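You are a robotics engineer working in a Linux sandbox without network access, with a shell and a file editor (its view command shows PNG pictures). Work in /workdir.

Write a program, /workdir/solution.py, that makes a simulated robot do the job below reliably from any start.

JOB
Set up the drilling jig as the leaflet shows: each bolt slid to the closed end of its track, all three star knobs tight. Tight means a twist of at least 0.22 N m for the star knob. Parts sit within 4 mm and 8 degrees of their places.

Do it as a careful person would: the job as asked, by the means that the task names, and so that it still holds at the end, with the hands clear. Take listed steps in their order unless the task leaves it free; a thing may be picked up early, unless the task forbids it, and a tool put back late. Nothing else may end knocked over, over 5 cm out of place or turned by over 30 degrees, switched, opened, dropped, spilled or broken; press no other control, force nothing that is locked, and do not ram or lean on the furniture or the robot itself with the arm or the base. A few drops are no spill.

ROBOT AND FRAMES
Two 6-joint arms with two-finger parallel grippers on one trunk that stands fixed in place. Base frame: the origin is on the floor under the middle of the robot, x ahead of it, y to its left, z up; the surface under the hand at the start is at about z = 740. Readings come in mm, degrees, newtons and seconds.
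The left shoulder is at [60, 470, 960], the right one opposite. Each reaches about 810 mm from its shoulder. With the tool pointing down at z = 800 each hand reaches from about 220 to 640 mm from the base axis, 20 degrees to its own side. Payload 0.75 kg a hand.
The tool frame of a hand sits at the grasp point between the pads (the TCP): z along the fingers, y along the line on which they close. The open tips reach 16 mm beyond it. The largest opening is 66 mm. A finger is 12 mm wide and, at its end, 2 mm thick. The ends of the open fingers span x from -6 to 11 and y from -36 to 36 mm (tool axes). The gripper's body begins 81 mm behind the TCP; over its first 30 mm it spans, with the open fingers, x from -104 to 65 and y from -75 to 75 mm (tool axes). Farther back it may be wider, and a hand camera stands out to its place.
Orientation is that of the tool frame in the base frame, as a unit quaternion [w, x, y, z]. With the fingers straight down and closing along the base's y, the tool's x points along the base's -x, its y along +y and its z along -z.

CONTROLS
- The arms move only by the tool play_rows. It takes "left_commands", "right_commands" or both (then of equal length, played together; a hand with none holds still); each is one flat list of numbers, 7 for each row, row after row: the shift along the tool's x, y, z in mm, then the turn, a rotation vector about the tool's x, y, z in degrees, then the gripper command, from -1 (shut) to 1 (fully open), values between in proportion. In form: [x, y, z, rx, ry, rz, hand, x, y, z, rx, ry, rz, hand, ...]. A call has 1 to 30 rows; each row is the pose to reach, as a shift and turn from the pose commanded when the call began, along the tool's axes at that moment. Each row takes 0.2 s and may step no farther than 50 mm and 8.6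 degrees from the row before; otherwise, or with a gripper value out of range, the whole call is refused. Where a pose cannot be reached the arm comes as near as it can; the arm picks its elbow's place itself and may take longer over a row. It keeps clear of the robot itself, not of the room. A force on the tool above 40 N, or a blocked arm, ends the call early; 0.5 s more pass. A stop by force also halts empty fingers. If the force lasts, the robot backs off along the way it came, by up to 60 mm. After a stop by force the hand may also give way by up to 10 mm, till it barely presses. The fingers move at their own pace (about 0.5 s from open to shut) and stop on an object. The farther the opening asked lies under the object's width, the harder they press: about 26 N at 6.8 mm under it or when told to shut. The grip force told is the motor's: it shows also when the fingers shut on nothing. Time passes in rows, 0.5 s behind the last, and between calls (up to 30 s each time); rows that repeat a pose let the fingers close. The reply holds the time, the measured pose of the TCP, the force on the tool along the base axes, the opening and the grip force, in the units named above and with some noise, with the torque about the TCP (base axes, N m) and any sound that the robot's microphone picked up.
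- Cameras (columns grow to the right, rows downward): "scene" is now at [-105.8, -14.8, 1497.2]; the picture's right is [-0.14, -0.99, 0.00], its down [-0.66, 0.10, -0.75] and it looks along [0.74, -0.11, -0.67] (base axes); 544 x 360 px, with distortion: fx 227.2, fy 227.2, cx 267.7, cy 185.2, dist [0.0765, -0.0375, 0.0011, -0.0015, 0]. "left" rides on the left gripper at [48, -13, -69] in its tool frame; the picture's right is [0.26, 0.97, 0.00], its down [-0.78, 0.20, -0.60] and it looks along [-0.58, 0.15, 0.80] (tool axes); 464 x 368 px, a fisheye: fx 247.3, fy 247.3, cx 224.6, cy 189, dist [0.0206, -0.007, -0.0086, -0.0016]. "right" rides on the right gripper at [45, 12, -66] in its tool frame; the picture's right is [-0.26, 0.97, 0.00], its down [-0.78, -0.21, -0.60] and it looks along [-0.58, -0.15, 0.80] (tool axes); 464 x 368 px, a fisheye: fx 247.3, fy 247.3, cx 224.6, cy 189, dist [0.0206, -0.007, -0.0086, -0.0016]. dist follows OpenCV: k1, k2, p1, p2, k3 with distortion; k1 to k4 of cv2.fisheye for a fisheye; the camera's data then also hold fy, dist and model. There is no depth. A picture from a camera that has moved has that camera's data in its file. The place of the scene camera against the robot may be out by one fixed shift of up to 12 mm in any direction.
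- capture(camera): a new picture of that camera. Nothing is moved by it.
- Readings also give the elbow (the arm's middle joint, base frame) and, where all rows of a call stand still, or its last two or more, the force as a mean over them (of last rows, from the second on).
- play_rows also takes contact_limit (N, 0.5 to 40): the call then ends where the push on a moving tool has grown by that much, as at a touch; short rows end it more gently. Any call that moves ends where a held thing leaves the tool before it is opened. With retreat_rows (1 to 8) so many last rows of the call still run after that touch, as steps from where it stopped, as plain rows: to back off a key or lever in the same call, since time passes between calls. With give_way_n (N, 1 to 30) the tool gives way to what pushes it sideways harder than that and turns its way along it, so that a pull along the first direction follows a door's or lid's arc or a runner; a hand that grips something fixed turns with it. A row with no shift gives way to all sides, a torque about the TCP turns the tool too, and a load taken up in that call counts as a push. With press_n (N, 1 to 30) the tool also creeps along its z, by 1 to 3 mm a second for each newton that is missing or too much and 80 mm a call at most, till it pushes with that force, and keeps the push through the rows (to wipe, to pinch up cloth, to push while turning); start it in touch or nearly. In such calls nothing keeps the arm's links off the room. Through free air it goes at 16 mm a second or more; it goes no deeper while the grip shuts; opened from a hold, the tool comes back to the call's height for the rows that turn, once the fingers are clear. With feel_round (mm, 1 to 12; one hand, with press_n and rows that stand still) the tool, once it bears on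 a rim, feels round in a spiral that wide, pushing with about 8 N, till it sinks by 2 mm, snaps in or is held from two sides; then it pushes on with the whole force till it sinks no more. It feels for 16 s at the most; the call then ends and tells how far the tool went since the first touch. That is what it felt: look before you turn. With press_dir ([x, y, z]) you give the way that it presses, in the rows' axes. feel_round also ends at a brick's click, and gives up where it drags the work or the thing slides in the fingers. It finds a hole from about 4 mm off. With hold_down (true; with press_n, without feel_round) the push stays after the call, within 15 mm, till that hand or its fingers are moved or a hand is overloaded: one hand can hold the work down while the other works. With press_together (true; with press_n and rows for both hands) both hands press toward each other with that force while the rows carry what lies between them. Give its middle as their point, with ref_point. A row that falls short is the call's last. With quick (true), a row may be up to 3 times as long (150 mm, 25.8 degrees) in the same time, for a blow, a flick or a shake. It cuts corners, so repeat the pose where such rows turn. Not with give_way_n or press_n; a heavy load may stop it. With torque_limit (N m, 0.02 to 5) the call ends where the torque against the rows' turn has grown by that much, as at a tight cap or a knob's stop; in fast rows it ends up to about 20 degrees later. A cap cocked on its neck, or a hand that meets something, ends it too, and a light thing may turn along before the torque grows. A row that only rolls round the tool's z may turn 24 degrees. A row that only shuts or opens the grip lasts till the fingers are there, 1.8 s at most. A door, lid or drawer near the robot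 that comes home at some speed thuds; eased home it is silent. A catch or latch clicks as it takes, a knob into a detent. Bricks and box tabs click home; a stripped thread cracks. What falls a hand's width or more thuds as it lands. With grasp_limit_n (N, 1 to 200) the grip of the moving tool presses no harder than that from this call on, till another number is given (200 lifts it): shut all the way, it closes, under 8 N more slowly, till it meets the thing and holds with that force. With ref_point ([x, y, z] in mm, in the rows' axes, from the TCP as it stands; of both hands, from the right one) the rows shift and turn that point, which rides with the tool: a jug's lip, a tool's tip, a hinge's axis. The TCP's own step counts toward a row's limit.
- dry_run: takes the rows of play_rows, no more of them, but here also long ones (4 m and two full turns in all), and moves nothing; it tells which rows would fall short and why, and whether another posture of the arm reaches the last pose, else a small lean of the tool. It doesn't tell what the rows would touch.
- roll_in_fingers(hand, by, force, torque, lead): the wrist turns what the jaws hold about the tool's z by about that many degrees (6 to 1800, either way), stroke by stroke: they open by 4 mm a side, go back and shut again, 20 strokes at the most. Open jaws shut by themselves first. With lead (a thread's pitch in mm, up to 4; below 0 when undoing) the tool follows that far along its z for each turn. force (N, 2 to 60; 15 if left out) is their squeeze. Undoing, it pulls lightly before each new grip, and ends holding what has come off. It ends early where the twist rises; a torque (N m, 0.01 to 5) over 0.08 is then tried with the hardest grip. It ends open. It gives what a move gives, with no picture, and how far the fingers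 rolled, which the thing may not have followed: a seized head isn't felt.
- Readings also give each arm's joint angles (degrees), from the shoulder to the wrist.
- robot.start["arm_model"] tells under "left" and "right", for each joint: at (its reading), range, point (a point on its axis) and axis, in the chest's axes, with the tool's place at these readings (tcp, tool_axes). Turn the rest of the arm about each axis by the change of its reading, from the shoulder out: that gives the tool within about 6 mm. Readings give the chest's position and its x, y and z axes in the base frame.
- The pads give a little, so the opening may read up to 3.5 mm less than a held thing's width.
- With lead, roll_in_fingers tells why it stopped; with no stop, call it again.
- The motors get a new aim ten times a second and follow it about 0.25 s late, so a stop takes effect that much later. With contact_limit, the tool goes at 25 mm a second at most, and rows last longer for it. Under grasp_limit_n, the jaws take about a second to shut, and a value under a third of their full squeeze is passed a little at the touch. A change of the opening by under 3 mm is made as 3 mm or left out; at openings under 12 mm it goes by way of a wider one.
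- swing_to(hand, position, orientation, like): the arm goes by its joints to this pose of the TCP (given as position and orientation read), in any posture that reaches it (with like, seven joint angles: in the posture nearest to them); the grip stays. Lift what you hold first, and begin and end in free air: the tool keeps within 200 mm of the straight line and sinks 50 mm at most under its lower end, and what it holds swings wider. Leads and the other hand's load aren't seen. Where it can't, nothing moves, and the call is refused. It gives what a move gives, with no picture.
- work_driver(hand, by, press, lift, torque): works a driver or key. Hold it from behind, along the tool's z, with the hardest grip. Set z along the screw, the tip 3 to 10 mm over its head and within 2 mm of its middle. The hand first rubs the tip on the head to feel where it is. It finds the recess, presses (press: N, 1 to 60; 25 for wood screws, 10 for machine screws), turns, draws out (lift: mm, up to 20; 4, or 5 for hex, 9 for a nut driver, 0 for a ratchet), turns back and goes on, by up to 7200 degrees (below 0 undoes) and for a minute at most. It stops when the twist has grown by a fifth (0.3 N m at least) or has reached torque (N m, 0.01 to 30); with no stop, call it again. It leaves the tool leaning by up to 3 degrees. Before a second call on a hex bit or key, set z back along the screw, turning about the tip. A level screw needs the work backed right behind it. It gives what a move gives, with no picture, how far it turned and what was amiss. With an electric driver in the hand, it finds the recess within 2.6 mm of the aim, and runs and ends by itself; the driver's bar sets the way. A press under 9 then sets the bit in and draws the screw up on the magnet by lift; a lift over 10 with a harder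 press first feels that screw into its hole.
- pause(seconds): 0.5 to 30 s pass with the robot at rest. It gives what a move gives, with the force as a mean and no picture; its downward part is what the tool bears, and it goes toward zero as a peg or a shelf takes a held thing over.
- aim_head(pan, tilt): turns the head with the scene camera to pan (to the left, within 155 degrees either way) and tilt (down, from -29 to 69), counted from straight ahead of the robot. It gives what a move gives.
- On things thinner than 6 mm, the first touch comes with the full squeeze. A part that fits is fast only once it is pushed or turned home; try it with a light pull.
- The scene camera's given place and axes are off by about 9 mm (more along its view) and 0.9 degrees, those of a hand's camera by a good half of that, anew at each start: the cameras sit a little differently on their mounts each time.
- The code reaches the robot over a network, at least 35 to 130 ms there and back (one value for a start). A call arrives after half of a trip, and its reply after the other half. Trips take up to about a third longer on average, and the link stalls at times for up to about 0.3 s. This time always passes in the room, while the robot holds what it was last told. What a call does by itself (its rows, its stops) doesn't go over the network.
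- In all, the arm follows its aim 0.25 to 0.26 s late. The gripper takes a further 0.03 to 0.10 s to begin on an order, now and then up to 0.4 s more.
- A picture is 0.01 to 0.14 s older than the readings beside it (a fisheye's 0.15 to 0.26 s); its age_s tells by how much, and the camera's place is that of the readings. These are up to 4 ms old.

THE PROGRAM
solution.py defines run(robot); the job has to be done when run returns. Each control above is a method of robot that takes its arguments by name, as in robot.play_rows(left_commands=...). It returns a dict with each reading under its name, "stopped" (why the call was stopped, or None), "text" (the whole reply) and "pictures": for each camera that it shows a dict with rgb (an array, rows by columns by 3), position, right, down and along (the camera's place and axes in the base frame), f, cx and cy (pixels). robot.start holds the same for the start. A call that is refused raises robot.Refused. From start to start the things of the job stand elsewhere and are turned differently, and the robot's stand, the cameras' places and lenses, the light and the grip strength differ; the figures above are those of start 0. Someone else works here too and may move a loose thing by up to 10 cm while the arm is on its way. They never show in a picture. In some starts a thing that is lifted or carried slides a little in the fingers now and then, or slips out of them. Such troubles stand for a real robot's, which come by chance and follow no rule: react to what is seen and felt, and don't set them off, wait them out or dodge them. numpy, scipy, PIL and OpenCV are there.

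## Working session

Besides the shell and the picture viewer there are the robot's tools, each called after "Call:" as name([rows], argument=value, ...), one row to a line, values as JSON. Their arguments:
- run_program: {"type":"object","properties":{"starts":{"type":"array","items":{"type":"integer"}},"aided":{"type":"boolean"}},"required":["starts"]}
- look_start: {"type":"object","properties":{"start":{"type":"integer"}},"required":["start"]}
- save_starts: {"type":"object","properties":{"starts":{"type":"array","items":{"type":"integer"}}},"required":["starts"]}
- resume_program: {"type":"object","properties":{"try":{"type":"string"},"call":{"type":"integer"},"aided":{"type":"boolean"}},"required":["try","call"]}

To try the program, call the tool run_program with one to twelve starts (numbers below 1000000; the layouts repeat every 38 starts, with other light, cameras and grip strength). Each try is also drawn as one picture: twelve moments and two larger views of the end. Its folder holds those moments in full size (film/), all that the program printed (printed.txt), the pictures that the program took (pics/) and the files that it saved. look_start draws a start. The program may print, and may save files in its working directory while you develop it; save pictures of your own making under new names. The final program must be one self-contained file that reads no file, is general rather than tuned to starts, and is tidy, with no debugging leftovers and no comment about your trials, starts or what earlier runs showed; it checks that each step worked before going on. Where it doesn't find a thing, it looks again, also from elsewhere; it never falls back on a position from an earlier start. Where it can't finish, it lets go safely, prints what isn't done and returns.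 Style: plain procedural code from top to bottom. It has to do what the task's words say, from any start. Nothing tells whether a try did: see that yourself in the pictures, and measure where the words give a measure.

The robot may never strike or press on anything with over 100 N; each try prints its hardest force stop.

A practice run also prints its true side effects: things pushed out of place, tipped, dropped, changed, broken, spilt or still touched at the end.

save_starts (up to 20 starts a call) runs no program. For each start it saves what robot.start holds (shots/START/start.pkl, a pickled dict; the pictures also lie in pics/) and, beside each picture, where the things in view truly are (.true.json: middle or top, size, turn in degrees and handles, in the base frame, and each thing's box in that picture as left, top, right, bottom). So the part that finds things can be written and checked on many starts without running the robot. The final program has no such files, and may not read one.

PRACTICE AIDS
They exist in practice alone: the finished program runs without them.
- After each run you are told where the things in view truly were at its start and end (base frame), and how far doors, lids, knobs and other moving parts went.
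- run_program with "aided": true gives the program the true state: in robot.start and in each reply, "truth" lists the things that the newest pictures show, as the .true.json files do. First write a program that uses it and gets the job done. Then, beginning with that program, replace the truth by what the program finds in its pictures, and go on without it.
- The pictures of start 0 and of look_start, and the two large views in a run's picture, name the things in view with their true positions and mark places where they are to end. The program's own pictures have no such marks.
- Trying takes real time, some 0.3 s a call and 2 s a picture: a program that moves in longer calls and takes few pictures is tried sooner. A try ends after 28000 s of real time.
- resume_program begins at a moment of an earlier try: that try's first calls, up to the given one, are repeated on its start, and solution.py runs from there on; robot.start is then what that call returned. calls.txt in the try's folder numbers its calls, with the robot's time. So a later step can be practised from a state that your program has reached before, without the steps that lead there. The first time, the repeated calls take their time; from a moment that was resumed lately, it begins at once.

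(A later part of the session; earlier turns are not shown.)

```bash
cd /workdir; cat src/e_calibration.py src/f_survey.py src/g_plan.py
```

```text
# ---------------------------------------------------------------- calibration

ATTITUDES = np.array([turn('z', toward) @ turn('y', -lean) @ turn('z', roll - toward) @ DOWN
                      for lean in (0, 15, 30, 45) for toward in range(0, 360 if lean else 1, 30)
                      for roll in range(0, 360, 15)])


def find_mount(arm):
    """Find where the hand's camera sits from the outline of the fingers in its picture."""
    s = SIDES[arm['side']]
    usual = shift(48, -12.5 * s, -68.5)
    u, _, v = np.linalg.svd([[0.256 * s, -0.7765, -0.5765], [0.967, 0.2065 * s, 0.152 * s], [0, -0.596, 0.803]])
    usual[:3, :3] = u @ v
    view = dict(snap(arm), eye=np.eye(4))
    model = finger_shape(arm['width'], inv(usual))
    fit = max((refine([view], model, shift(z=z), [3, 3, 7, 0.3, 0.3, 0.3], (30, 20, 15, 10, 6, 4, 3, 3), np.eye(4))
               for z in span(18, 6)), key=lambda fit: fit['match'])
    arm['mount'] = usual @ inv(fit['pose'])
    return fit['match']


def viewpoints(arm, point, distance, floor):
    """Tool poses above a floor that show the point between the finger tips, with their strain."""
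    camera = spot(arm['mount'])
    seen = camera + distance * unit(np.array([12, 0, 16]) - camera)
    poses = ATTITUDES.copy()
    poses[:, :3, 3] = point - spot(ATTITUDES, *seen)
    cost = strain(arm, poses)
    lowest = apply(poses, gripper_points(FULL_WIDTH))[..., 2].min(1)
    good = np.isfinite(cost) & (lowest > floor)
    return poses[good], cost[good]


def look_over(cell):
    picture = cell['robot'].capture(camera='scene')['pictures']['scene']
    return develop(picture, given_place(picture))


def in_scene(view, model, middle, yaws):
    """Roughly where a large thing lies, in the scene camera's view."""
    poses = [flat(*middle[:2], yaw, middle[2]) for yaw in yaws]
    return search([view], model, poses, lattice(span(176, 8), span(256, 8), [0]), 6, [20, 20, 3, 0.5, 0.5, 8], 6,
                  (4, 3, 2, 1.5))


def solve_errors(cell):
    """Joint offsets and shoulder shifts of both arms that best explain all sightings of the base."""
    places = np.array(cell['base places'])
    sides = list(SIDES)

    def residuals(x):
        errors, now = x[:18].reshape(2, 9), x[18:].reshape(-1, 3)
        misses = [weight @ gap(true_pose(side, errors[sides.index(side)], q) @ seen, flat(*now[k]))
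                  for side, q, seen, weight, k in cell['sightings']]
        return np.r_[np.ravel(misses), (errors / np.repeat([2.5, 8], [6, 3])).ravel(), ((now - places) / [25, 25, 3]).ravel()]

    start = np.r_[np.ravel([cell[side]['errors'] for side in sides]), places.ravel()]
    x = least_squares(residuals, start, loss='soft_l1', f_scale=2, max_nfev=30).x
    for side, errors in zip(sides, x[:18].reshape(2, 9)):
        cell[side]['errors'] = errors
    cell['base'] = flat(*x[-3:])


def sight_base(cell, arm, rough):
    """Look at the base and let the sighting correct the arm's model."""
    view = snap(arm)
    if rough:
        poses = [cell['base'] @ turn('z', flip + yaw) for flip in (0, 180) for yaw in span(9, 3)]
        fit = search([view], BASE, poses, lattice(span(84, 6), span(84, 6), span(30, 15)), 5,
                     [20, 20, 20, 5, 5, 5], 10, (20, 14, 10, 6, 4, 3, 2, 2))
    else:
        poses = [cell['base'] @ turn('z', yaw) for yaw in span(4, 2)]
        fit = search([view], BASE, poses, lattice(span(21, 3), span(21, 3), span(12, 6)), 3,
                     [10, 10, 10, 3, 3, 3], 5, (14, 10, 6, 4, 3, 2, 2))
    if fit['match'] < 0.55:
        return False
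    if gap(cell['base'], fit['pose'])[5] ** 2 > 90 ** 2:
        cell['base places'][-1][2] += 180
    doubt = inv(fit['information'] + 1e-3 * np.eye(6)) + np.diag(np.repeat([0.6, 0.2], 3) ** 2)
    cell['sightings'].append((arm['side'], view['q'], inv(view['tool']) @ fit['pose'],
                              np.linalg.cholesky(inv(doubt)).T, len(cell['base places']) - 1))
    solve_errors(cell)
    return True


def calibrate(cell, arm, count):
    """Sight the base from postures that differ as much as they can."""
    used = [q for side, q, *_ in cell['sightings'] if side == arm['side']]
    tried = list(used)
    for _ in range(count + 3):
        options = [viewpoints(arm, spot(cell['base'], z=BASE_TOP), distance, TABLE + 80) for distance in (175, 240)]
        poses, cost = (np.concatenate(column) for column in zip(*options))
        cost += 0.03 * np.maximum(apply(poses, gripper_points(FULL_WIDTH))[..., 0].max(1) - cell['base'][0, 3] - 60, 0)
        q = joints_for(arm, poses)
        if used:
            cost -= np.min([norm((q - old) / [20, 25, 30, 50, 30, 150], axis=1) for old in tried], 0)
        else:
            cost += np.abs(q[:, [3, 5]]).sum(1) / 60 + sum(norm(q - old, axis=1) < 25 for old in tried)
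        travel(arm, poses[cost.argmin()], TABLE + 130, rest=2)
        tried.append(arm['q'])
        if sight_base(cell, arm, len(used) < 2):
            used.append(arm['q'])
            count -= 1
            if not count:
                return
    raise Trouble('the base was not recognised')


# ---------------------------------------------------------------- what lies where

CELL, MAP_ORIGIN, MAP_SIZE = 2.0, np.array([100.0, -760.0]), (420, 760)
COUNTS = {'insert': 1, 'bolt': 3, 'fence': 1, 'knob': 3, 'stop': 1}
GRAIN = {'insert': 4.0, 'bolt': 2.0, 'fence': 4.0, 'knob': 3.0, 'stop': 3.5}
CONVINCING = {'insert': 0.36, 'bolt': 0.2, 'fence': 0.36, 'knob': 0.32, 'stop': 0.4}


def cells(points):
    return np.clip(np.round((points[..., :2] - MAP_ORIGIN) / CELL), 0, np.subtract(MAP_SIZE, 1)).astype(np.int32)


def height_at(heights, points):
    index = cells(np.asarray(points))
    return heights[index[..., 0], index[..., 1]]


def footprint(points):
    layer = np.zeros(MAP_SIZE, np.uint8)
    return cv2.fillConvexPoly(layer, cv2.convexHull(np.ascontiguousarray(cells(points)[:, ::-1])), 1) > 0


def widen(heights, radius):
    return cv2.dilate(heights, cv2.getStructuringElement(cv2.MORPH_ELLIPSE, (2 * int(radius / CELL) + 1,) * 2))


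def height_map(cell, parts, with_base=True):
    """The height of the table, the fixtures, the base and some parts, seen from above."""
    heights = np.full(MAP_SIZE, TABLE, np.float32)
    if with_base:
        sunk = [(box(x - 6, x + 6, -100, TRACK_END, 0, 0), 0.5) for x in (-TRACK_X, TRACK_X)]
        sunk += [(box(-x, x, -y, y, 0, 0) + [*POCKET, 0], POCKET_DEPTH) for x, y in ((48, 19), (27, 27))]
        for outline, depth in [(BASE['bodies'][0], 0)] + sunk:
            heights[footprint(apply(cell['base'], outline))] = TABLE + BASE_TOP - depth
    things = [(FIXTURES[name], pose) for name, pose in cell['fixtures'].items()]
    for model, pose in things + [(KINDS[part['kind']], part['pose']) for part in parts]:
        for body in model['bodies']:
            points = apply(pose, body)
            heights = np.maximum(heights, footprint(points) * np.float32(points[:, 2].max()))
    return heights


def others(cell, part=None):
    """The parts that lie about or are fitted, except one."""
    return [other for other in cell['parts'] if other is not part and other['state'] != 'held']


def screens_of(cell, but=None):
    """The solids of all parts but one, in the room's frame."""
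    return [planes @ inv(part['pose']) for part in cell['parts'] if part is not but
            for planes in KINDS[part['kind']]['solids']]


def clearness(view, points, margin=10):
    """How well a view shows some points: 0 where they are hidden or outside it."""
    free = cv2.erode(view['free'], np.ones((2 * margin + 1,) * 2, np.uint8), borderValue=0)
    uv = np.clip(pixels(view, points), -1, 1000)
    return sample(free, uv[:, None])[:, 0] * (200 / norm(points - spot(view['eye']), axis=1)) ** 4


def corner_strength(view):
    du, dv = view['slopes']
    weight = cv2.erode(view['free'], np.ones((5, 5), np.uint8)) / ((du * du + dv * dv).sum(2) + 0.04 ** 2)
    a, b, c = (cv2.GaussianBlur(x.sum(2) * weight, (0, 0), 6) for x in (du * du, du * dv, dv * dv))
    return (a + c) / 2 - np.hypot((a - c) / 2, b)


def redness(view):
    return cv2.GaussianBlur(np.maximum(view['tone'][..., 2] - 0.55, 0) * view['free'], (0, 0), 10)


def leads(cell, views, cue, count):
    """The places over the table where a cue is strongest."""
    points = lattice(np.arange(cell['edge'] + 25, 800, 5), span(580, 5), [TABLE + 20])
    points = points[height_at(height_map(cell, []), points) < TABLE + 60]
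    weights = np.array([clearness(view, points) for view in views])
    values = np.array([sample(cue(view), pixels(view, points)[:, None])[:, 0] for view in views])
    strength = (weights * values).sum(0) / (weights.sum(0) + 0.15)
    found = []
    while len(found) < count and strength.max() > 0.02:
        found.append(points[strength.argmax()])
        strength[norm(points - found[-1], axis=1) < 28] = 0
    return found


def weigh(views, kind, pose, screens=()):
    """Fit a part from a rough pose; its match is taken view by view, as views never quite agree."""
    model, grain = KINDS[kind], GRAIN[kind] * (1.6 if len(views) == 1 else 1)
    prior = belief(pose, model['middle'], [8, 8, 3, 8, 8, 15])
    pose = refine(views, model, pose, prior, (3 * grain, 2 * grain, grain + 1, 3), screens=screens)['pose']
    prior = belief(pose, model['middle'], [2] * 6)
    fits = [refine([view], model, pose, prior, (4, 3, 2), screens=screens) for view in views]
    return {'kind': kind, 'pose': pose, 'state': 'loose', 'match': np.mean([(fit['match'], fit['all round']) for fit in fits])}


def recognise(cell, views, kind, point, radius, but=None):
    """The best fit of a part of one kind that lies, in any way, within a radius of a point."""
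    shown = [clearness(view, np.array([point]), 12)[0] + 1e-9 for view in views]
    views = [views[k] for k in np.argsort(shown)[::-1][:2] if shown[k] > 0.2 * max(shown)]
    ground = height_map(cell, [part for part in others(cell, but) if part['kind'] in ('fence', 'insert')])
    shifts = lattice(span(radius, GRAIN[kind]), span(radius, GRAIN[kind]), [0])
    shifts = shifts[norm(shifts, axis=1) <= radius * 1.15]
    shifts[:, 2] = height_at(ground, shifts + point) - height_at(ground, point)
    poses = shift(*point[:2], height_at(ground, point)) @ resting(kind, 5 if kind == 'fence' else 15)[0]
    guesses = sweep(views, KINDS[kind], poses, shifts, 0.75 * GRAIN[kind], 4)
    parts = [weigh(views, kind, pose) for _, pose in guesses]
    for part in parts:
        part['match'] *= any(clearness(view, centre(part)[None], 8)[0] > 0.05 for view in views)
    return max(parts, key=lambda part: part['match'])


def missing(cell, kind):
    return COUNTS[kind] - sum(part['kind'] == kind for part in cell['parts'])


def taken(cell, point, margin):
    """Whether a point lies at a small part that is known already, or where a closer look showed nothing."""
    places = [centre(part) for part in others(cell) if part['kind'] != 'fence'] + cell['false leads']
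    return any(norm((place - point)[:2]) < margin for place in places)


def explain(cell, views):
    """Fit the large things to some views; return copies of the views without those things' edges."""
    spread, reaches = [12, 12, 3, 1, 1, 4], (20, 14, 9, 6, 4, 3)
    for name, pose in cell['fixtures'].items():
        fit = refine(views, FIXTURES[name], pose, spread, reaches, screens=screens_of(cell))
        if fit['all round'] > 0.1:
            cell['fixtures'][name] = flat(*fit['pose'][:2, 3], heading(fit['pose']))
    things = [(FIXTURES[name], pose) for name, pose in cell['fixtures'].items()] + [(BASE, cell['base'])]
    for part in others(cell):
        if part['kind'] == 'fence':
            if part['state'] == 'loose':
                part['pose'] = refine(views, KINDS['fence'], part['pose'], spread, reaches)['pose']
            things.append((KINDS['fence'], part['pose']))
    edges = [apply(pose, np.r_[model['at'], np.array(convex(model['bodies'][0], ANY, 4))[:, :3]]) for model, pose in things]
    sheet = apply(cell['fixtures']['leaflet'], FIXTURES['leaflet']['at'])
    plain = []
    for view in views:
        unknown = np.ones(view['free'].shape, np.uint8)
        for u, v in pixels(view, np.concatenate(edges)).round().astype(int):
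            cv2.circle(unknown, (u, v), 4, 0, -1)
        cv2.fillPoly(unknown, [pixels(view, sheet).round().astype(np.int32)], 0)
        plain.append(dict(view, slopes=[slope * unknown[..., None] for slope in view['slopes']]))
    return plain


def gather(cell, views):
    """Add the missing small parts that some views show to the list of parts."""
    plain = explain(cell, views)
    tiles = lattice(np.arange(cell['edge'] + 60, 720, 70), span(560, 70), [TABLE])
    shown = np.max([clearness(view, tiles) for view in views], 0)
    tiles = [tiles[k] for k in np.argsort(tiles[:, 1]) if shown[k] > 0.2]
    corners = leads(cell, plain, corner_strength, 12)
    for kind, places, radius in (('fence', tiles, 44), ('stop', leads(cell, views, redness, 2), 21), ('knob', corners, 18),
                                 ('bolt', corners, 22), ('insert', tiles, 44)):
        found = []
        for point in places:
            if sum(part['match'] > CONVINCING[kind] + 0.15 for part in found) >= missing(cell, kind):
                break
            if places is tiles or not taken(cell, point, 26):
                part = recognise(cell, plain if places is tiles else views, kind, point, radius)
                rivals = [other['match'] for other in found if norm(centre(other) - centre(part)) < 20]
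                if part['match'] > max(rivals + [CONVINCING[kind]]) and not taken(cell, centre(part), 18):
                    found = [other for other in found if norm(centre(other) - centre(part)) >= 20] + [part]
        cell['parts'] += sorted(found, key=lambda part: -part['match'])[:missing(cell, kind)]


def table_edge(view):
    """How far ahead the table begins."""
    model = shape(line([0, -450, 0], [0, 450, 0], [1, 0, 0], BRIGHT, 80))
    steps = sweep([view], model, [flat(300, 0, yaw) for yaw in span(6, 1)], lattice(span(120, 3), [0], [0]), 5, 6)
    return max(pose[0, 3] for score, pose in steps if score >= 0.65 * steps[0][0])


def find_large_things(cell, view):
    """Find the boards, the leaflet, the fence and the table's edge; the base shows how far off the camera is."""
    base = in_scene(view, BASE, spot(cell['base']), heading(cell['base']) + span(6, 3))['pose']
    view = dict(view, eye=shift(*spot(cell['base']) - spot(base)) @ view['eye'])
    for name, middle in (('knob board', (500, 300)), ('fence board', (500, -300)), ('leaflet', (820, 0))):
        cell['fixtures'][name] = in_scene(view, FIXTURES[name], (*middle, TABLE), range(-130, -49, 5))['pose']
    cell['edge'] = table_edge(view)
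    fit = in_scene(view, KINDS['fence'], (490, -250, TABLE + BOARD_TOP), range(0, 360, 6))
    if missing(cell, 'fence') and fit['match'] > CONVINCING['fence']:
        cell['parts'].append({'kind': 'fence', 'pose': fit['pose'], 'state': 'loose', 'match': fit['match']})


# ---------------------------------------------------------------- planning

REGRASP, HOPELESS = 4.0, 40.0


def terrain(heights):
    """A height map widened to suit the fine, coarser and coarsest points of the gripper's outline."""
    return np.array([widen(heights, radius) for radius in (3, 8, 24)])


def clearance(land, poses, points, coarseness):
    """How high the lowest of some points that ride with each pose stays over the land."""
    world = apply(poses, points)
    index = cells(world)
    return (world[..., 2] - land[coarseness.astype(int), index[..., 0], index[..., 1]]).min(-1)


def spread_for(width):
    """How far to open the fingers around a part."""
    return np.minimum(width + 20, FULL_WIDTH)


def tool_costs(arm, tools, openings, land=None):
    """How awkward some tool poses are, in reach, in lean and in room for the gripper."""
    lean = 180 - tilt(tools)
    cost, upright = np.full(lean.shape, np.inf), (lean < 56) & (np.abs(tools[..., 2, 1]) < 0.4)
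    cost[upright] = strain(arm, tools[upright])
    cost += (lean / 45) ** 2 + 8 * tools[..., 2, 1] ** 2
    if land is not None:
        good = np.isfinite(cost)
        openings = np.minimum(np.broadcast_to(openings, cost.shape)[good], FULL_WIDTH)
        room = clearance(land, tools[good], gripper_points(openings), GRIPPER[:, 4])
        cost[good] += np.where(room < -8, np.inf, np.maximum(-room - 1, 0))
    return cost


def grip_costs(arm, kind, poses, land=None, play=20.0):
    """The cost of each grip (last axis) on each twin (last but one) of a part at some poses."""
    kind = KINDS[kind]
    tools = poses[..., None, None, :, :] @ kind['twins'][:, None] @ kind['grips']
    return tool_costs(arm, tools, kind['widths'] + play, land) + kind['costs']


def looking_away(tools):
    """The cost of a hand's camera facing away from the base; the tool poses are in the base's frame."""
    return np.maximum(0.3 - (tools[..., :2, 0] * tools[..., :2, 3]).sum(-1) / 150, 0)


def fitting_costs(arm, step, base, land=None):
    """The cost of each grip on each twin for fitting a part to the base at one pose or at many."""
    kind = KINDS[step['kind']]
    cost = grip_costs(arm, step['kind'], base[..., None, :, :] @ step['way'], land, 8.0).max(-3)
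    cost += ((180 - tilt(kind['grips'])) / (12 if step['kind'] == 'bolt' else 35)) ** 2
    return cost + looking_away(step['way'][0] @ kind['twins'][:, None] @ kind['grips']) + np.where(kind['costs'] > 0, np.inf, 0)


def staging_spots(cell, part):
    """Some level, open places on which a part can be set down: for each arm, and where both come near."""
    heights = height_map(cell, others(cell, part))
    points = lattice(np.arange(cell['edge'] + 45, 600, 10), span(500, 10), [0])
    points[:, 2] = height_at(heights, points)
    level = height_at(widen(heights, 32) + widen(-heights, 28), points) < 0.2
    level &= (points[:, 2] < TABLE + BASE_TOP + 1) & (points[:, 2] != TABLE + BASE_TOP - POCKET_DEPTH)
    points = points[level]
    crowding = sum(np.minimum(height_at(widen(heights, radius), points) - points[:, 2], 40) for radius in (50, 90))
    left, right = (norm((points - shoulder(side))[:, :2], axis=1) for side in SIDES)
    away = norm(points - centre(part), axis=1) + norm(points - spot(cell['base']), axis=1)
    spots = []
    for cost in (np.abs(left - 440) + 0.4 * away, np.abs(right - 440) + 0.4 * away,
                 np.maximum(left + 40, right) * 3, np.maximum(left, right + 40) * 3):
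        cost = cost + 1.5 * crowding
        for _ in range(2 * bool(len(points))):
            spots.append(points[cost.argmin()])
            cost[norm(points - spots[-1], axis=1) < 45] = np.inf
    return np.unique(np.reshape(spots, (-1, 3)), axis=0)


def plan(cell, step, part):
    """The first move on the cheapest way to get a part into a hand that can fit it.

    The move names the arm, the twin and grip to take, and where to set the part down; None there means to fit it.
    """
    kind, arms = part['kind'], [cell[side] for side in SIDES]
    land = terrain(height_map(cell, others(cell, part)))
    taking = np.array([grip_costs(arm, kind, part['pose'], land) for arm in arms])
    fitting = np.array([fitting_costs(arm, step, cell['base'], land).min(0) for arm in arms])
    onward, stages = fitting, []
    if kind != 'fence' and (taking.min(1) + fitting).min() > REGRASP:
        ways, extra = resting(kind, 20)
        stages = np.concatenate([shift(*point) @ ways for point in staging_spots(cell, part)] + [ways[:0]])
        holding = np.array([grip_costs(arm, kind, stages, land).min(1) for arm in arms])
        for _ in range(3):
            left_to_do = REGRASP + np.resize(extra, len(stages)) + (holding + onward[:, None]).min((0, 2))
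            laying = holding + left_to_do[:, None]
            onward = np.minimum(fitting, laying.min(1, initial=np.inf))
    total = taking + onward[:, None]
    a, twin, grip = np.unravel_index(total.argmin(), total.shape)
    stage = None if fitting[a, grip] <= onward[a, grip] else stages[laying[a, :, grip].argmin()]
    return {'cost': total.min(), 'part': part, 'arm': arms[a], 'twin': twin, 'grip': grip, 'stage': stage}


def work_cost(cell, steps, bases):
    """How awkward the steps are with the base at some poses, counting parts that need handing over.

    The next step counts most, as the base can be moved again later.
    """
    total = 0
    for weight, step in zip(0.3 + 0.7 * 0.6 ** np.arange(len(steps)), steps):
        costs = []
        for side in SIDES:
            cost = fitting_costs(cell[side], step, bases).min(-2)
            if step['kind'] == 'fence':
                cost += sum(grip_costs(cell[side], 'fence', part['pose'])[0] for part in others(cell) if part['kind'] == 'fence')
            elif (side == 'left') != (step['kind'] in ('bolt', 'knob')):
                cost += 1.5
            costs.append(cost.min(-1))
        total += weight * np.minimum(np.minimum(*costs), HOPELESS if step is steps[0] else 12)
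    return total


def room_for_base(cell, bases):
    """Whether the base has room at some poses, and whether the mouths of its tracks are free there too."""
    heights = height_map(cell, [part for part in cell['parts'] if part['state'] == 'loose'], False)
    rim = lattice(span(150, 10), span(100, 10), [0])
    rim = rim[(np.abs(rim[:, :2]) == [150, 100]).any(1)]
    mouths = lattice([-TRACK_X, TRACK_X], [-115, -130], [0])
    return [height_at(widen(heights, margin), apply(bases, points)).max(-1) < TABLE + limit
            for points, margin, limit in ((rim, 2, 1), (rim, 12, 1), (mouths, 25, 12))]


def better_place(cell, steps):
    """The nearby pose of the base that suits the steps best, its cost, and the cost of leaving the base alone."""
    here = np.array([*cell['base'][:2, 3], heading(cell['base'])])
    places = lattice(np.arange(cell['edge'] + 70, max(here[0], 480) + 1, 15), here[1] + span(120, 20), here[2] + span(60, 10))
    bases, halfway = (np.array([flat(*place) for place in column]) for column in (places, (places + here) / 2))
    _, roomy, open_mouths = room_for_base(cell, bases)
    effort = norm((places - here)[:, :2], axis=1) / 100 + np.abs(places - here)[:, 2] / 15
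    effort += 4 * ~room_for_base(cell, halfway)[0] + 6 * ~open_mouths + np.maximum(cell['edge'] + 115 - places[:, 0], 0) / 25
    chosen = np.nonzero(roomy)[0]
    cost = np.concatenate([work_cost(cell, steps, bases[part]) for part in np.array_split(chosen, 1 + len(chosen) // 100)])
    staying = work_cost(cell, steps, cell['base']) + 6 * ~room_for_base(cell, cell['base'])[2]
    if not len(chosen):
        return cell['base'], staying, staying
    best = (cost + effort[chosen]).argmin()
    return bases[chosen[best]], cost[best] + effort[chosen[best]], staying
```

```bash
cd /workdir; cat src/h_handling.py src/i_base.py src/k_steps.py src/z_run.py
```

```text
# ---------------------------------------------------------------- going, looking, taking and setting down

def make_room(cell, arm):
    for side in SIDES:
        if cell[side] is not arm:
            park(cell[side])


def go(cell, arm, goal, **options):
    """Travel to a pose, high enough for the gripper and its load to clear everything on the way."""
    make_room(cell, arm)
    points = gripper_points(max(arm['width'], arm['opening']))
    if arm['load']:
        points = np.r_[points, apply(inv(arm['grip']), KINDS[arm['load']['kind']]['at'][::4])]
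    land = widen(height_map(cell, others(cell)), 24)[None]
    way = sweep_of(arm, tool(arm), goal)
    needed = way[:, 2, 3] - clearance(land, way, points, np.zeros(len(points)))
    travel(arm, goal, min(needed.max() + 18, TABLE + 230), **options)


def look_at(cell, point, distance, arm=None, unlike=None):
    """Take a view of a point with a free hand, from a direction unlike a given one; return the arm and the view."""
    land, choices = terrain(height_map(cell, others(cell))), []
    for arm in [arm] if arm else [cell[side] for side in SIDES]:
        poses, cost = viewpoints(arm, point, distance, TABLE + 40)
        q, sight = joints_for(arm, poses), unit(spot(poses @ arm['mount']) - point)
        cost += np.abs(q[:, [3, 5]]).sum(1) / 120 + np.abs(q - arm['q']).max(1) / 200 + 3 * np.abs(sight[:, 2] - 0.9)
        cost += np.maximum(25 - clearance(land, poses, gripper_points(FULL_WIDTH), GRIPPER[:, 4]), 0)
        if unlike is not None:
            cost -= 4 * np.minimum(norm(sight - unit(unlike - point), axis=1), 0.6)
        choices += [(cost.min(), arm, poses[cost.argmin()])] if len(poses) else []
    if not choices or min(choice[0] for choice in choices) > 15:
        if distance > 300:
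            raise Trouble('a place on the table cannot be looked at')
        return look_at(cell, point, distance + 45, None, unlike)
    _, arm, pose = min(choices, key=lambda choice: choice[0])
    arm['opening'] = FULL_WIDTH
    go(cell, arm, pose, rest=2)
    return arm, snap(arm)


def take_stock(cell):
    """Look over the table until every part is accounted for, first where one was last seen, and each time from other places."""
    zones = [lattice([380, 500, 620], [240 * s, 410 * s], [TABLE + 10])[[0, 2, 4, 5, 3, 1]] for s in (1, -1)]
    zones += [lattice([350, 470, 590], [-80, 80], [TABLE + 10])[[1, 3, 5, 4, 2, 0]]]
    for near in cell['last seen'][-1:]:
        zones.sort(key=lambda zone: norm(zone.mean(0) - near))
        zones.insert(0, lattice(near[0] + span(50, 100), near[1] + span(50, 100), [TABLE + 10])[[0, 1, 3, 2]])
    aside = np.r_[circle(30, 5)[2 * cell['vain searches'] % 5], 0] * (cell['vain searches'] > 0)
    for zone in zones:
        if any(missing(cell, kind) for kind in COUNTS):
            gather(cell, [look_at(cell, point + aside, 235)[1] for point in zone])
    if any(missing(cell, kind) for kind in COUNTS):
        cell['vain searches'] += 1
        cell['false leads'].clear()


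def move_base(cell, pose):
    """Note a new pose of the base, and so of all that is fitted to it or stands on it."""
    base = flat(*pose[:2, 3], heading(pose))
    for part in others(cell):
        x, y, z = spot(inv(cell['base']), *centre(part))
        if part['state'] == 'fitted' or (abs(x) < 150 and abs(y) < 100 and z > BASE_TOP):
            part['pose'] = base @ inv(cell['base']) @ part['pose']
    cell['base'] = base


def see_base(cell, view):
    """The pose of the base as one close view has it."""
    screens, spread = screens_of(cell), [6, 6, 2.5, 0.8, 0.8, 3]
    fit = refine([view], BASE, cell['base'], spread, (16, 12, 8, 5, 3, 2, 2), screens=screens)
    for reach, step, angle in ((12, 2, 3), (48, 4, 24), (120, 6, 42)):
        if fit['match'] < 0.62:
            poses = [cell['base'] @ turn('z', yaw) for yaw in span(angle, step / 2)]
            wider = search([view], BASE, poses, lattice(span(reach, step), span(reach, step), [0]), step, spread,
                           6, (16, 12, 8, 5, 3, 2, 2), screens)
            fit = wider if wider['match'] > fit['match'] + 0.04 else fit
    if fit['match'] < 0.45:
        raise Trouble('the base is not where it was')
    move_base(cell, fit['pose'])
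    return fit['pose']


def nearest_twin(kind, pose, like):
    twins = pose @ KINDS[kind]['twins']
    return twins[(twins[:, :3, :3] * like[:3, :3]).sum((1, 2)).argmax()]


def see_loose(cell, view, part):
    """Find a loose part again in a close view; where it lies square, hold the fit to that."""
    model = KINDS[part['kind']]
    seen = [weigh([view], part['kind'], part['pose']), recognise(cell, [view], part['kind'], centre(part), 12, part)]
    seen[0]['match'] += 0.03
    seen = max(seen, key=lambda fit: fit['match'])
    if seen['match'] < CONVINCING[part['kind']]:
        return False
    pose = nearest_twin(part['kind'], seen['pose'], part['pose'])
    ups = np.array([(way @ twin)[2, :3] for way, *_ in model['rests'] for twin in model['twins']]) @ pose[:3, :3].T
    up = ups[ups[:, 2].argmax()]
    if up[2] > np.cos(np.radians(5)):
        middle = spot(pose, *model['middle'])
        level = shift(*middle) @ nudge([0, 0, 0, *np.degrees(np.cross(up, UP))]) @ shift(*-middle) @ pose
        prior = belief(level, model['middle'], [4, 4, 2, 0.8, 0.8, 8])
        pose = refine([view], model, pose, prior, (4, 3, 2, 2), level)['pose']
    part.update(pose=pose, match=seen['match'])
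    return True


def lose(cell, part):
    """Strike a part off the list, so that it is searched for."""
    cell['parts'] = [other for other in cell['parts'] if other is not part]
    cell['last seen'].append(centre(part))


def take(cell, move):
    """Look at a part and grip it as planned; False if it lies so differently that the plan is void."""
    arm, part = move['arm'], move['part']
    model = KINDS[part['kind']]
    grip, width = model['twins'][move['twin']] @ model['grips'][move['grip']], model['widths'][move['grip']]
    planned = part['pose'] @ grip
    arm['opening'] = spread_for(width)
    go(cell, arm, reachable(arm, planned @ shift(z=-48)), rest=2)
    view = snap(arm)
    if not see_loose(cell, view, part):
        if not see_loose(cell, look_at(cell, centre(part), 190, arm, spot(view['eye']))[1], part):
            lose(cell, part)
            cell['false leads'].append(centre(part))
            raise Trouble(f"a {part['kind']} is not where it was")
        arm['opening'] = spread_for(width)
        go(cell, arm, reachable(arm, planned @ shift(z=-48)), rest=2)
    goal = part['pose'] @ grip
    change = gap(planned, goal)
    if norm(change[:3]) > 15 or norm(change[3:]) > 10:
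        return False
    goal = reachable(arm, goal)
    glide(arm, goal @ shift(z=-22), rest=1)
    settle(arm, goal @ shift(z=-22), within=(1.5, 4))
    glide(arm, goal, step=6, rest=1, free=False)
    set_fingers(arm, 0)
    if not width - 6 < arm['width'] < width + 5:
        let_go(arm, spread_for(width))
        return False
    x, _, z, _, pitch, _ = gap(part['pose'] @ grip, tool(arm))
    arm.update(load=part, grip=grip @ nudge([x, 0, z, 0, pitch, 0]), span=width, origin=part['pose'])
    part['state'] = 'held'
    glide(arm, reachable(arm, shift(z=25) @ tool(arm)), step=8, rest=1)
    return True


def holding(arm):
    return arm['width'] > arm['span'] - 6.5


def see_load(arm, view):
    """Check how the held part sits between the fingers."""
    part = arm['load']
    model, pose = KINDS[part['kind']], view['tool'] @ inv(arm['grip'])
    pad = spot(arm['grip'], PAD_X, 0, 10)
    prior = belief(pose, pad, [2, 0.6, 2, 1.2, 3, 5 if part['kind'] in ('bolt', 'knob') else 1.2], view['tool'])
    fit = refine([view], model, pose, prior, (10, 7, 5, 3, 2, 2))
    if fit['match'] < 0.5:
        poses = [view['tool'] @ shift(PAD_X, 0, 10) @ turn('y', angle) @ shift(-PAD_X, 0, -10) @ inv(arm['grip'])
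                 for angle in span(24, 4)]
        shifts = lattice(span(9, 1.5), [0], span(9, 1.5)) @ view['tool'][:3, :3].T
        slid = search([view], model, poses, shifts, 1.2, prior, 5, (7, 5, 3, 2, 2))
        fit = slid if slid['match'] > max(fit['match'] + 0.1, 0.45) else fit
    if not holding(arm):
        raise Trouble(f"the {part['kind']} has left the fingers")
    part['pose'] = fit['pose'] if fit['match'] > 0.2 else pose
    arm['grip'] = inv(part['pose']) @ view['tool']


def let_go(arm, opening, state='loose'):
    """Open the fingers and draw them straight up."""
    if arm['load']:
        arm['load'].update(pose=tool(arm) @ inv(arm['grip']), state=state)
        arm['load'] = None
    set_fingers(arm, opening)
    glide(arm, reachable(arm, shift(z=40) @ tool(arm)), step=8, rest=1)


def set_down(cell, arm, stage):
    """Lay the held part at a twin of a pose."""
    part = arm['load']
    twins = stage @ KINDS[part['kind']]['twins']
    tools = twins @ arm['grip']
    stage = twins[(np.minimum(strain(arm, tools), 99) + ((180 - tilt(tools)) / 15) ** 2).argmin()]
    go(cell, arm, reachable(arm, shift(z=22) @ stage @ arm['grip']), rest=2)
    see_load(arm, snap(arm))
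    glide(arm, reachable(arm, shift(z=-7) @ stage @ arm['grip']), step=5, rest=2, free=False)
    let_go(arm, spread_for(arm['span']))
    part['pose'] = shift(*(centre(part) - spot(stage, *KINDS[part['kind']]['middle']))[:2]) @ stage


def fetch(cell, step):
    """Get a part for a step into a hand that can fit it, setting it down and taking it anew as needed."""
    for _ in range(12):
        parts = [part for part in cell['parts'] if part['kind'] == step['kind'] and part['state'] == 'loose']
        move = min((plan(cell, step, part) for part in parts), key=lambda move: move['cost'], default={'cost': np.inf})
        if not np.isfinite(move['cost']):
            raise Trouble(f"no {step['kind']} can be brought to its place")
        if take(cell, move):
            if move['stage'] is None:
                return move['arm']
            set_down(cell, move['arm'], move['stage'])
    raise Trouble(f"the {step['kind']} could not be taken")


# ---------------------------------------------------------------- drawing the base within reach

def handles(cell):
    """Where the base can be pinched: beside a track with a finger in its slot, or in front of the empty pocket."""
    found = [grip for s in (-1, 1) for y in span(60, 20) - 15
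             for grip in pinches((s * 129, y, BASE_TOP - 4), (90, 270), span(40, 10), 13, 55.5, 0.6)]
    if not any(part['state'] == 'fitted' for part in cell['parts']):
        found += pinches((POCKET[0], -84, BASE_TOP - 4), (0, 180), span(30, 10), 12, 52)
    return tuple(map(np.array, zip(*found)))


def drag_base(cell, target):
    """Slide the base toward a pose, by the handle at which it has least tendency to swing."""
    grips, openings, extra = handles(cell)
    way = np.array([cell['base']] + between(cell['base'], target, 2))
    x, y, *_, spin = gap(cell['base'], target)
    levers, gyration = spot(grips)[:, :2], 95.0
    swing = gyration ** 2 * np.radians(spin) - (levers[:, 0] * y - levers[:, 1] * x)
    tools, land = way[:, None] @ grips, terrain(height_map(cell, others(cell), False))
    extra = extra + (swing / 5000) ** 2 + ((180 - tilt(tools[0])) / 35) ** 2
    extra += np.maximum(4 - clearance(land, tools, gripper_points(openings), GRIPPER[:, 4]).min(0), 0)
    costs = np.array([strain(cell[side], tools).max(0) + extra for side in SIDES])
    a, k = np.unravel_index(costs.argmin(), costs.shape)
    if costs[a, k] > HOPELESS:
        if np.hypot(x, y) + abs(spin) < 20:
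            raise Trouble('the base cannot be drawn nearer')
        return drag_base(cell, way[1])
    arm = cell[list(SIDES)[a]]
    arm['opening'] = openings[k]
    go(cell, arm, reachable(arm, tools[0, k] @ shift(z=-45)), rest=2)
    base = see_base(cell, snap(arm))
    if norm(gap(way[0], base)) > 15:
        return
    goal = base @ grips[k]
    poise(arm, shift(z=9) @ goal, (0, 0, 14))
    trim(arm, goal, (0, 0, 14), 1)
    ease(arm, -(offset(tool(arm), goal, (0, 0, 14))[2] + 2) * UP, rest=2)
    set_fingers(arm, 0)
    if arm['width'] > openings[k] - 25:
        count = 2 + int((np.hypot(x, y) + 3 * abs(spin)) / 7)
        drive(arm, joints_for(arm, shift(z=-2) @ np.array(between(base, target, count)) @ grips[k]), False, rest=2)
        move_base(cell, tool(arm) @ inv(grips[k]))
    let_go(arm, openings[k])
    see_base(cell, look_at(cell, spot(cell['base'], z=BASE_TOP), 200, arm)[1])


def arrange_base(cell, steps):
    """Slide the base until the steps that remain, and above all the next one, are comfortably within reach."""
    for attempt in range(6):
        if steps[0]['kind'] != 'insert' and work_cost(cell, steps[:1], cell['base']) < 3:
            break
        target, moving, staying = better_place(cell, steps)
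        if staying < moving + 1 + attempt:
            break
        drag_base(cell, target)


# ---------------------------------------------------------------- the leaflet's steps

def steps_of_leaflet():
    """The steps in their order.

    Each has a name, a kind of part, what bears that part, a routine that places it and one that finishes and checks the step,
    the part's way on the base, which ends at its seat, and the direction toward the closed end of the track concerned.
    A part from above meets a rim or a bolt's tip at some height over its seat; a bolt's way begins at the track's mouth.
    """
    def step(name, kind, on, routines, way, toward, **more):
        return dict(more, name=name, kind=kind, on=on, place=routines[0], finish=routines[1], way=np.array(way),
                    toward=np.array([*toward, 0.0]), part=None, done=False)

    def laid(name, kind, on, seat, toward, rim, point=(0, 0, 0)):
        return step(name, kind, on, (lay_in, check_seat), [shift(z=rim + 15) @ seat, seat], toward, rim=rim, point=point)

    def bolt(name, on, seat, toward, length):
        return step(name, 'bolt', on, (enter_track, push_home), [seat @ shift(y=-k * length) for k in (1, 0.5, 0)], toward)

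    def knob(name, on, track, seat, toward):
        return step(name, 'knob', on, (start_knob, tighten), [shift(z=29) @ seat, seat], toward, rim=14, point=(0, 0, 0), track=track)

    sides = (('first', -TRACK_X), ('second', TRACK_X))
    return [laid('the insert', 'insert', 'base', shift(*POCKET, BASE_TOP - POCKET_DEPTH), (0, 0), 10),
            *[bolt(f'the {name} bolt', 'base', shift(x, BOLT_Y, BASE_TOP - TRACK_DEPTH), (0, 1), BOLT_Y + 111) for name, x in sides],
            laid('the fence', 'fence', 'base', SEATS['fence'], (0, 1), 32, (0, FENCE_HOLE, 0)),
            *[knob(f'the {name} knob', 'fence', 'base', shift(x, BOLT_Y, BASE_TOP + FLANGE_TOP), (0, 1)) for name, x in sides],
            bolt('the third bolt', 'fence', SEATS['stop'] @ shift(z=-TRACK_DEPTH) @ turn('z', 90), (-1, 0), 161 - THIRD_BOLT_X),
            laid('the stop', 'stop', 'fence', SEATS['stop'], (-1, -1), 32),
            knob('the third knob', 'stop', 'fence', SEATS['stop'] @ shift(z=STOP_PLATE), (-1, 0))]


# ---------------------------------------------------------------- the job

def get_bearings(cell):
    """Learn how the cameras and arms are off, and where the large things lie."""
    for side in SIDES:
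        park(cell[side])
        set_fingers(cell[side], FULL_WIDTH)
        find_mount(cell[side])
    cell['robot'].aim_head(pan=0, tilt=52)
    scene = look_over(cell)
    cell['base'] = in_scene(scene, BASE, (490, 40, TABLE), range(0, 360, 6))['pose']
    cell['base places'].append([*cell['base'][:2, 3], heading(cell['base'])])
    for side in SIDES:
        calibrate(cell, cell[side], 4)
        park(cell[side])
    find_large_things(cell, scene)


def free_hands(cell):
    """Put back what a hand still holds, and draw the hands up."""
    for arm in (cell[side] for side in SIDES):
        if arm['load'] and not holding(arm):
            arm['load']['pose'] = tool(arm) @ inv(arm['grip'])
            lose(cell, arm['load'])
            arm['load'] = None
        if arm['load']:
            set_down(cell, arm, arm['origin'])
        elif tool(arm)[2, 3] < TABLE + 130:
            let_go(arm, min(arm['width'] + 12, FULL_WIDTH))


def regain_bearings(cell, steps):
    """After a trouble, find the base again, and have the bolts that are not yet covered checked once more."""
    try:
        see_jig(cell, look_at(cell, spot(cell['base'], z=BASE_TOP), 230)[1])
    except Trouble:
        make_room(cell, None)
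        move_base(cell, in_scene(look_over(cell), BASE, spot(cell['base']), heading(cell['base']) + span(60, 6))['pose'])
        see_jig(cell, look_at(cell, spot(cell['base'], z=BASE_TOP), 200)[1])
    for step in [step for step in steps if step['part']][::-1]:
        if step['kind'] != 'bolt':
            break
        step['done'] = False


def do_step(cell, step):
    if step['part'] is None:
        step['place'](cell, fetch(cell, step), step)
    step['finish'](cell, step)
    step['done'] = True


def run(robot):
    cell = {'robot': robot, 'sightings': [], 'base places': [], 'parts': [], 'fixtures': {},
            'last seen': [], 'false leads': [], 'vain searches': 0}
    cell.update({side: new_arm(robot, side) for side in SIDES})
    steps = steps_of_leaflet()
    work(cell, steps)


def work(cell, steps):
    for _ in range(16):
        try:
            if 'edge' in cell:
                free_hands(cell)
                regain_bearings(cell, steps)
            else:
                get_bearings(cell)
            take_stock(cell)
            for k, step in enumerate(steps):
                if not step['done']:
                    arrange_base(cell, steps[k:])
                    do_step(cell, step)
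            break
        except (Trouble, cell['robot'].Refused) as trouble:
            print('Trouble:', trouble)
    for _ in range(3):
        try:
            free_hands(cell)
            make_room(cell, None)
            break
        except (Trouble, cell['robot'].Refused) as trouble:
            print('Trouble:', trouble)
    undone = [step['name'] for step in steps if not step['done']]
    print('Not done: ' + ', '.join(undone) if undone else 'The jig is set up.')
```

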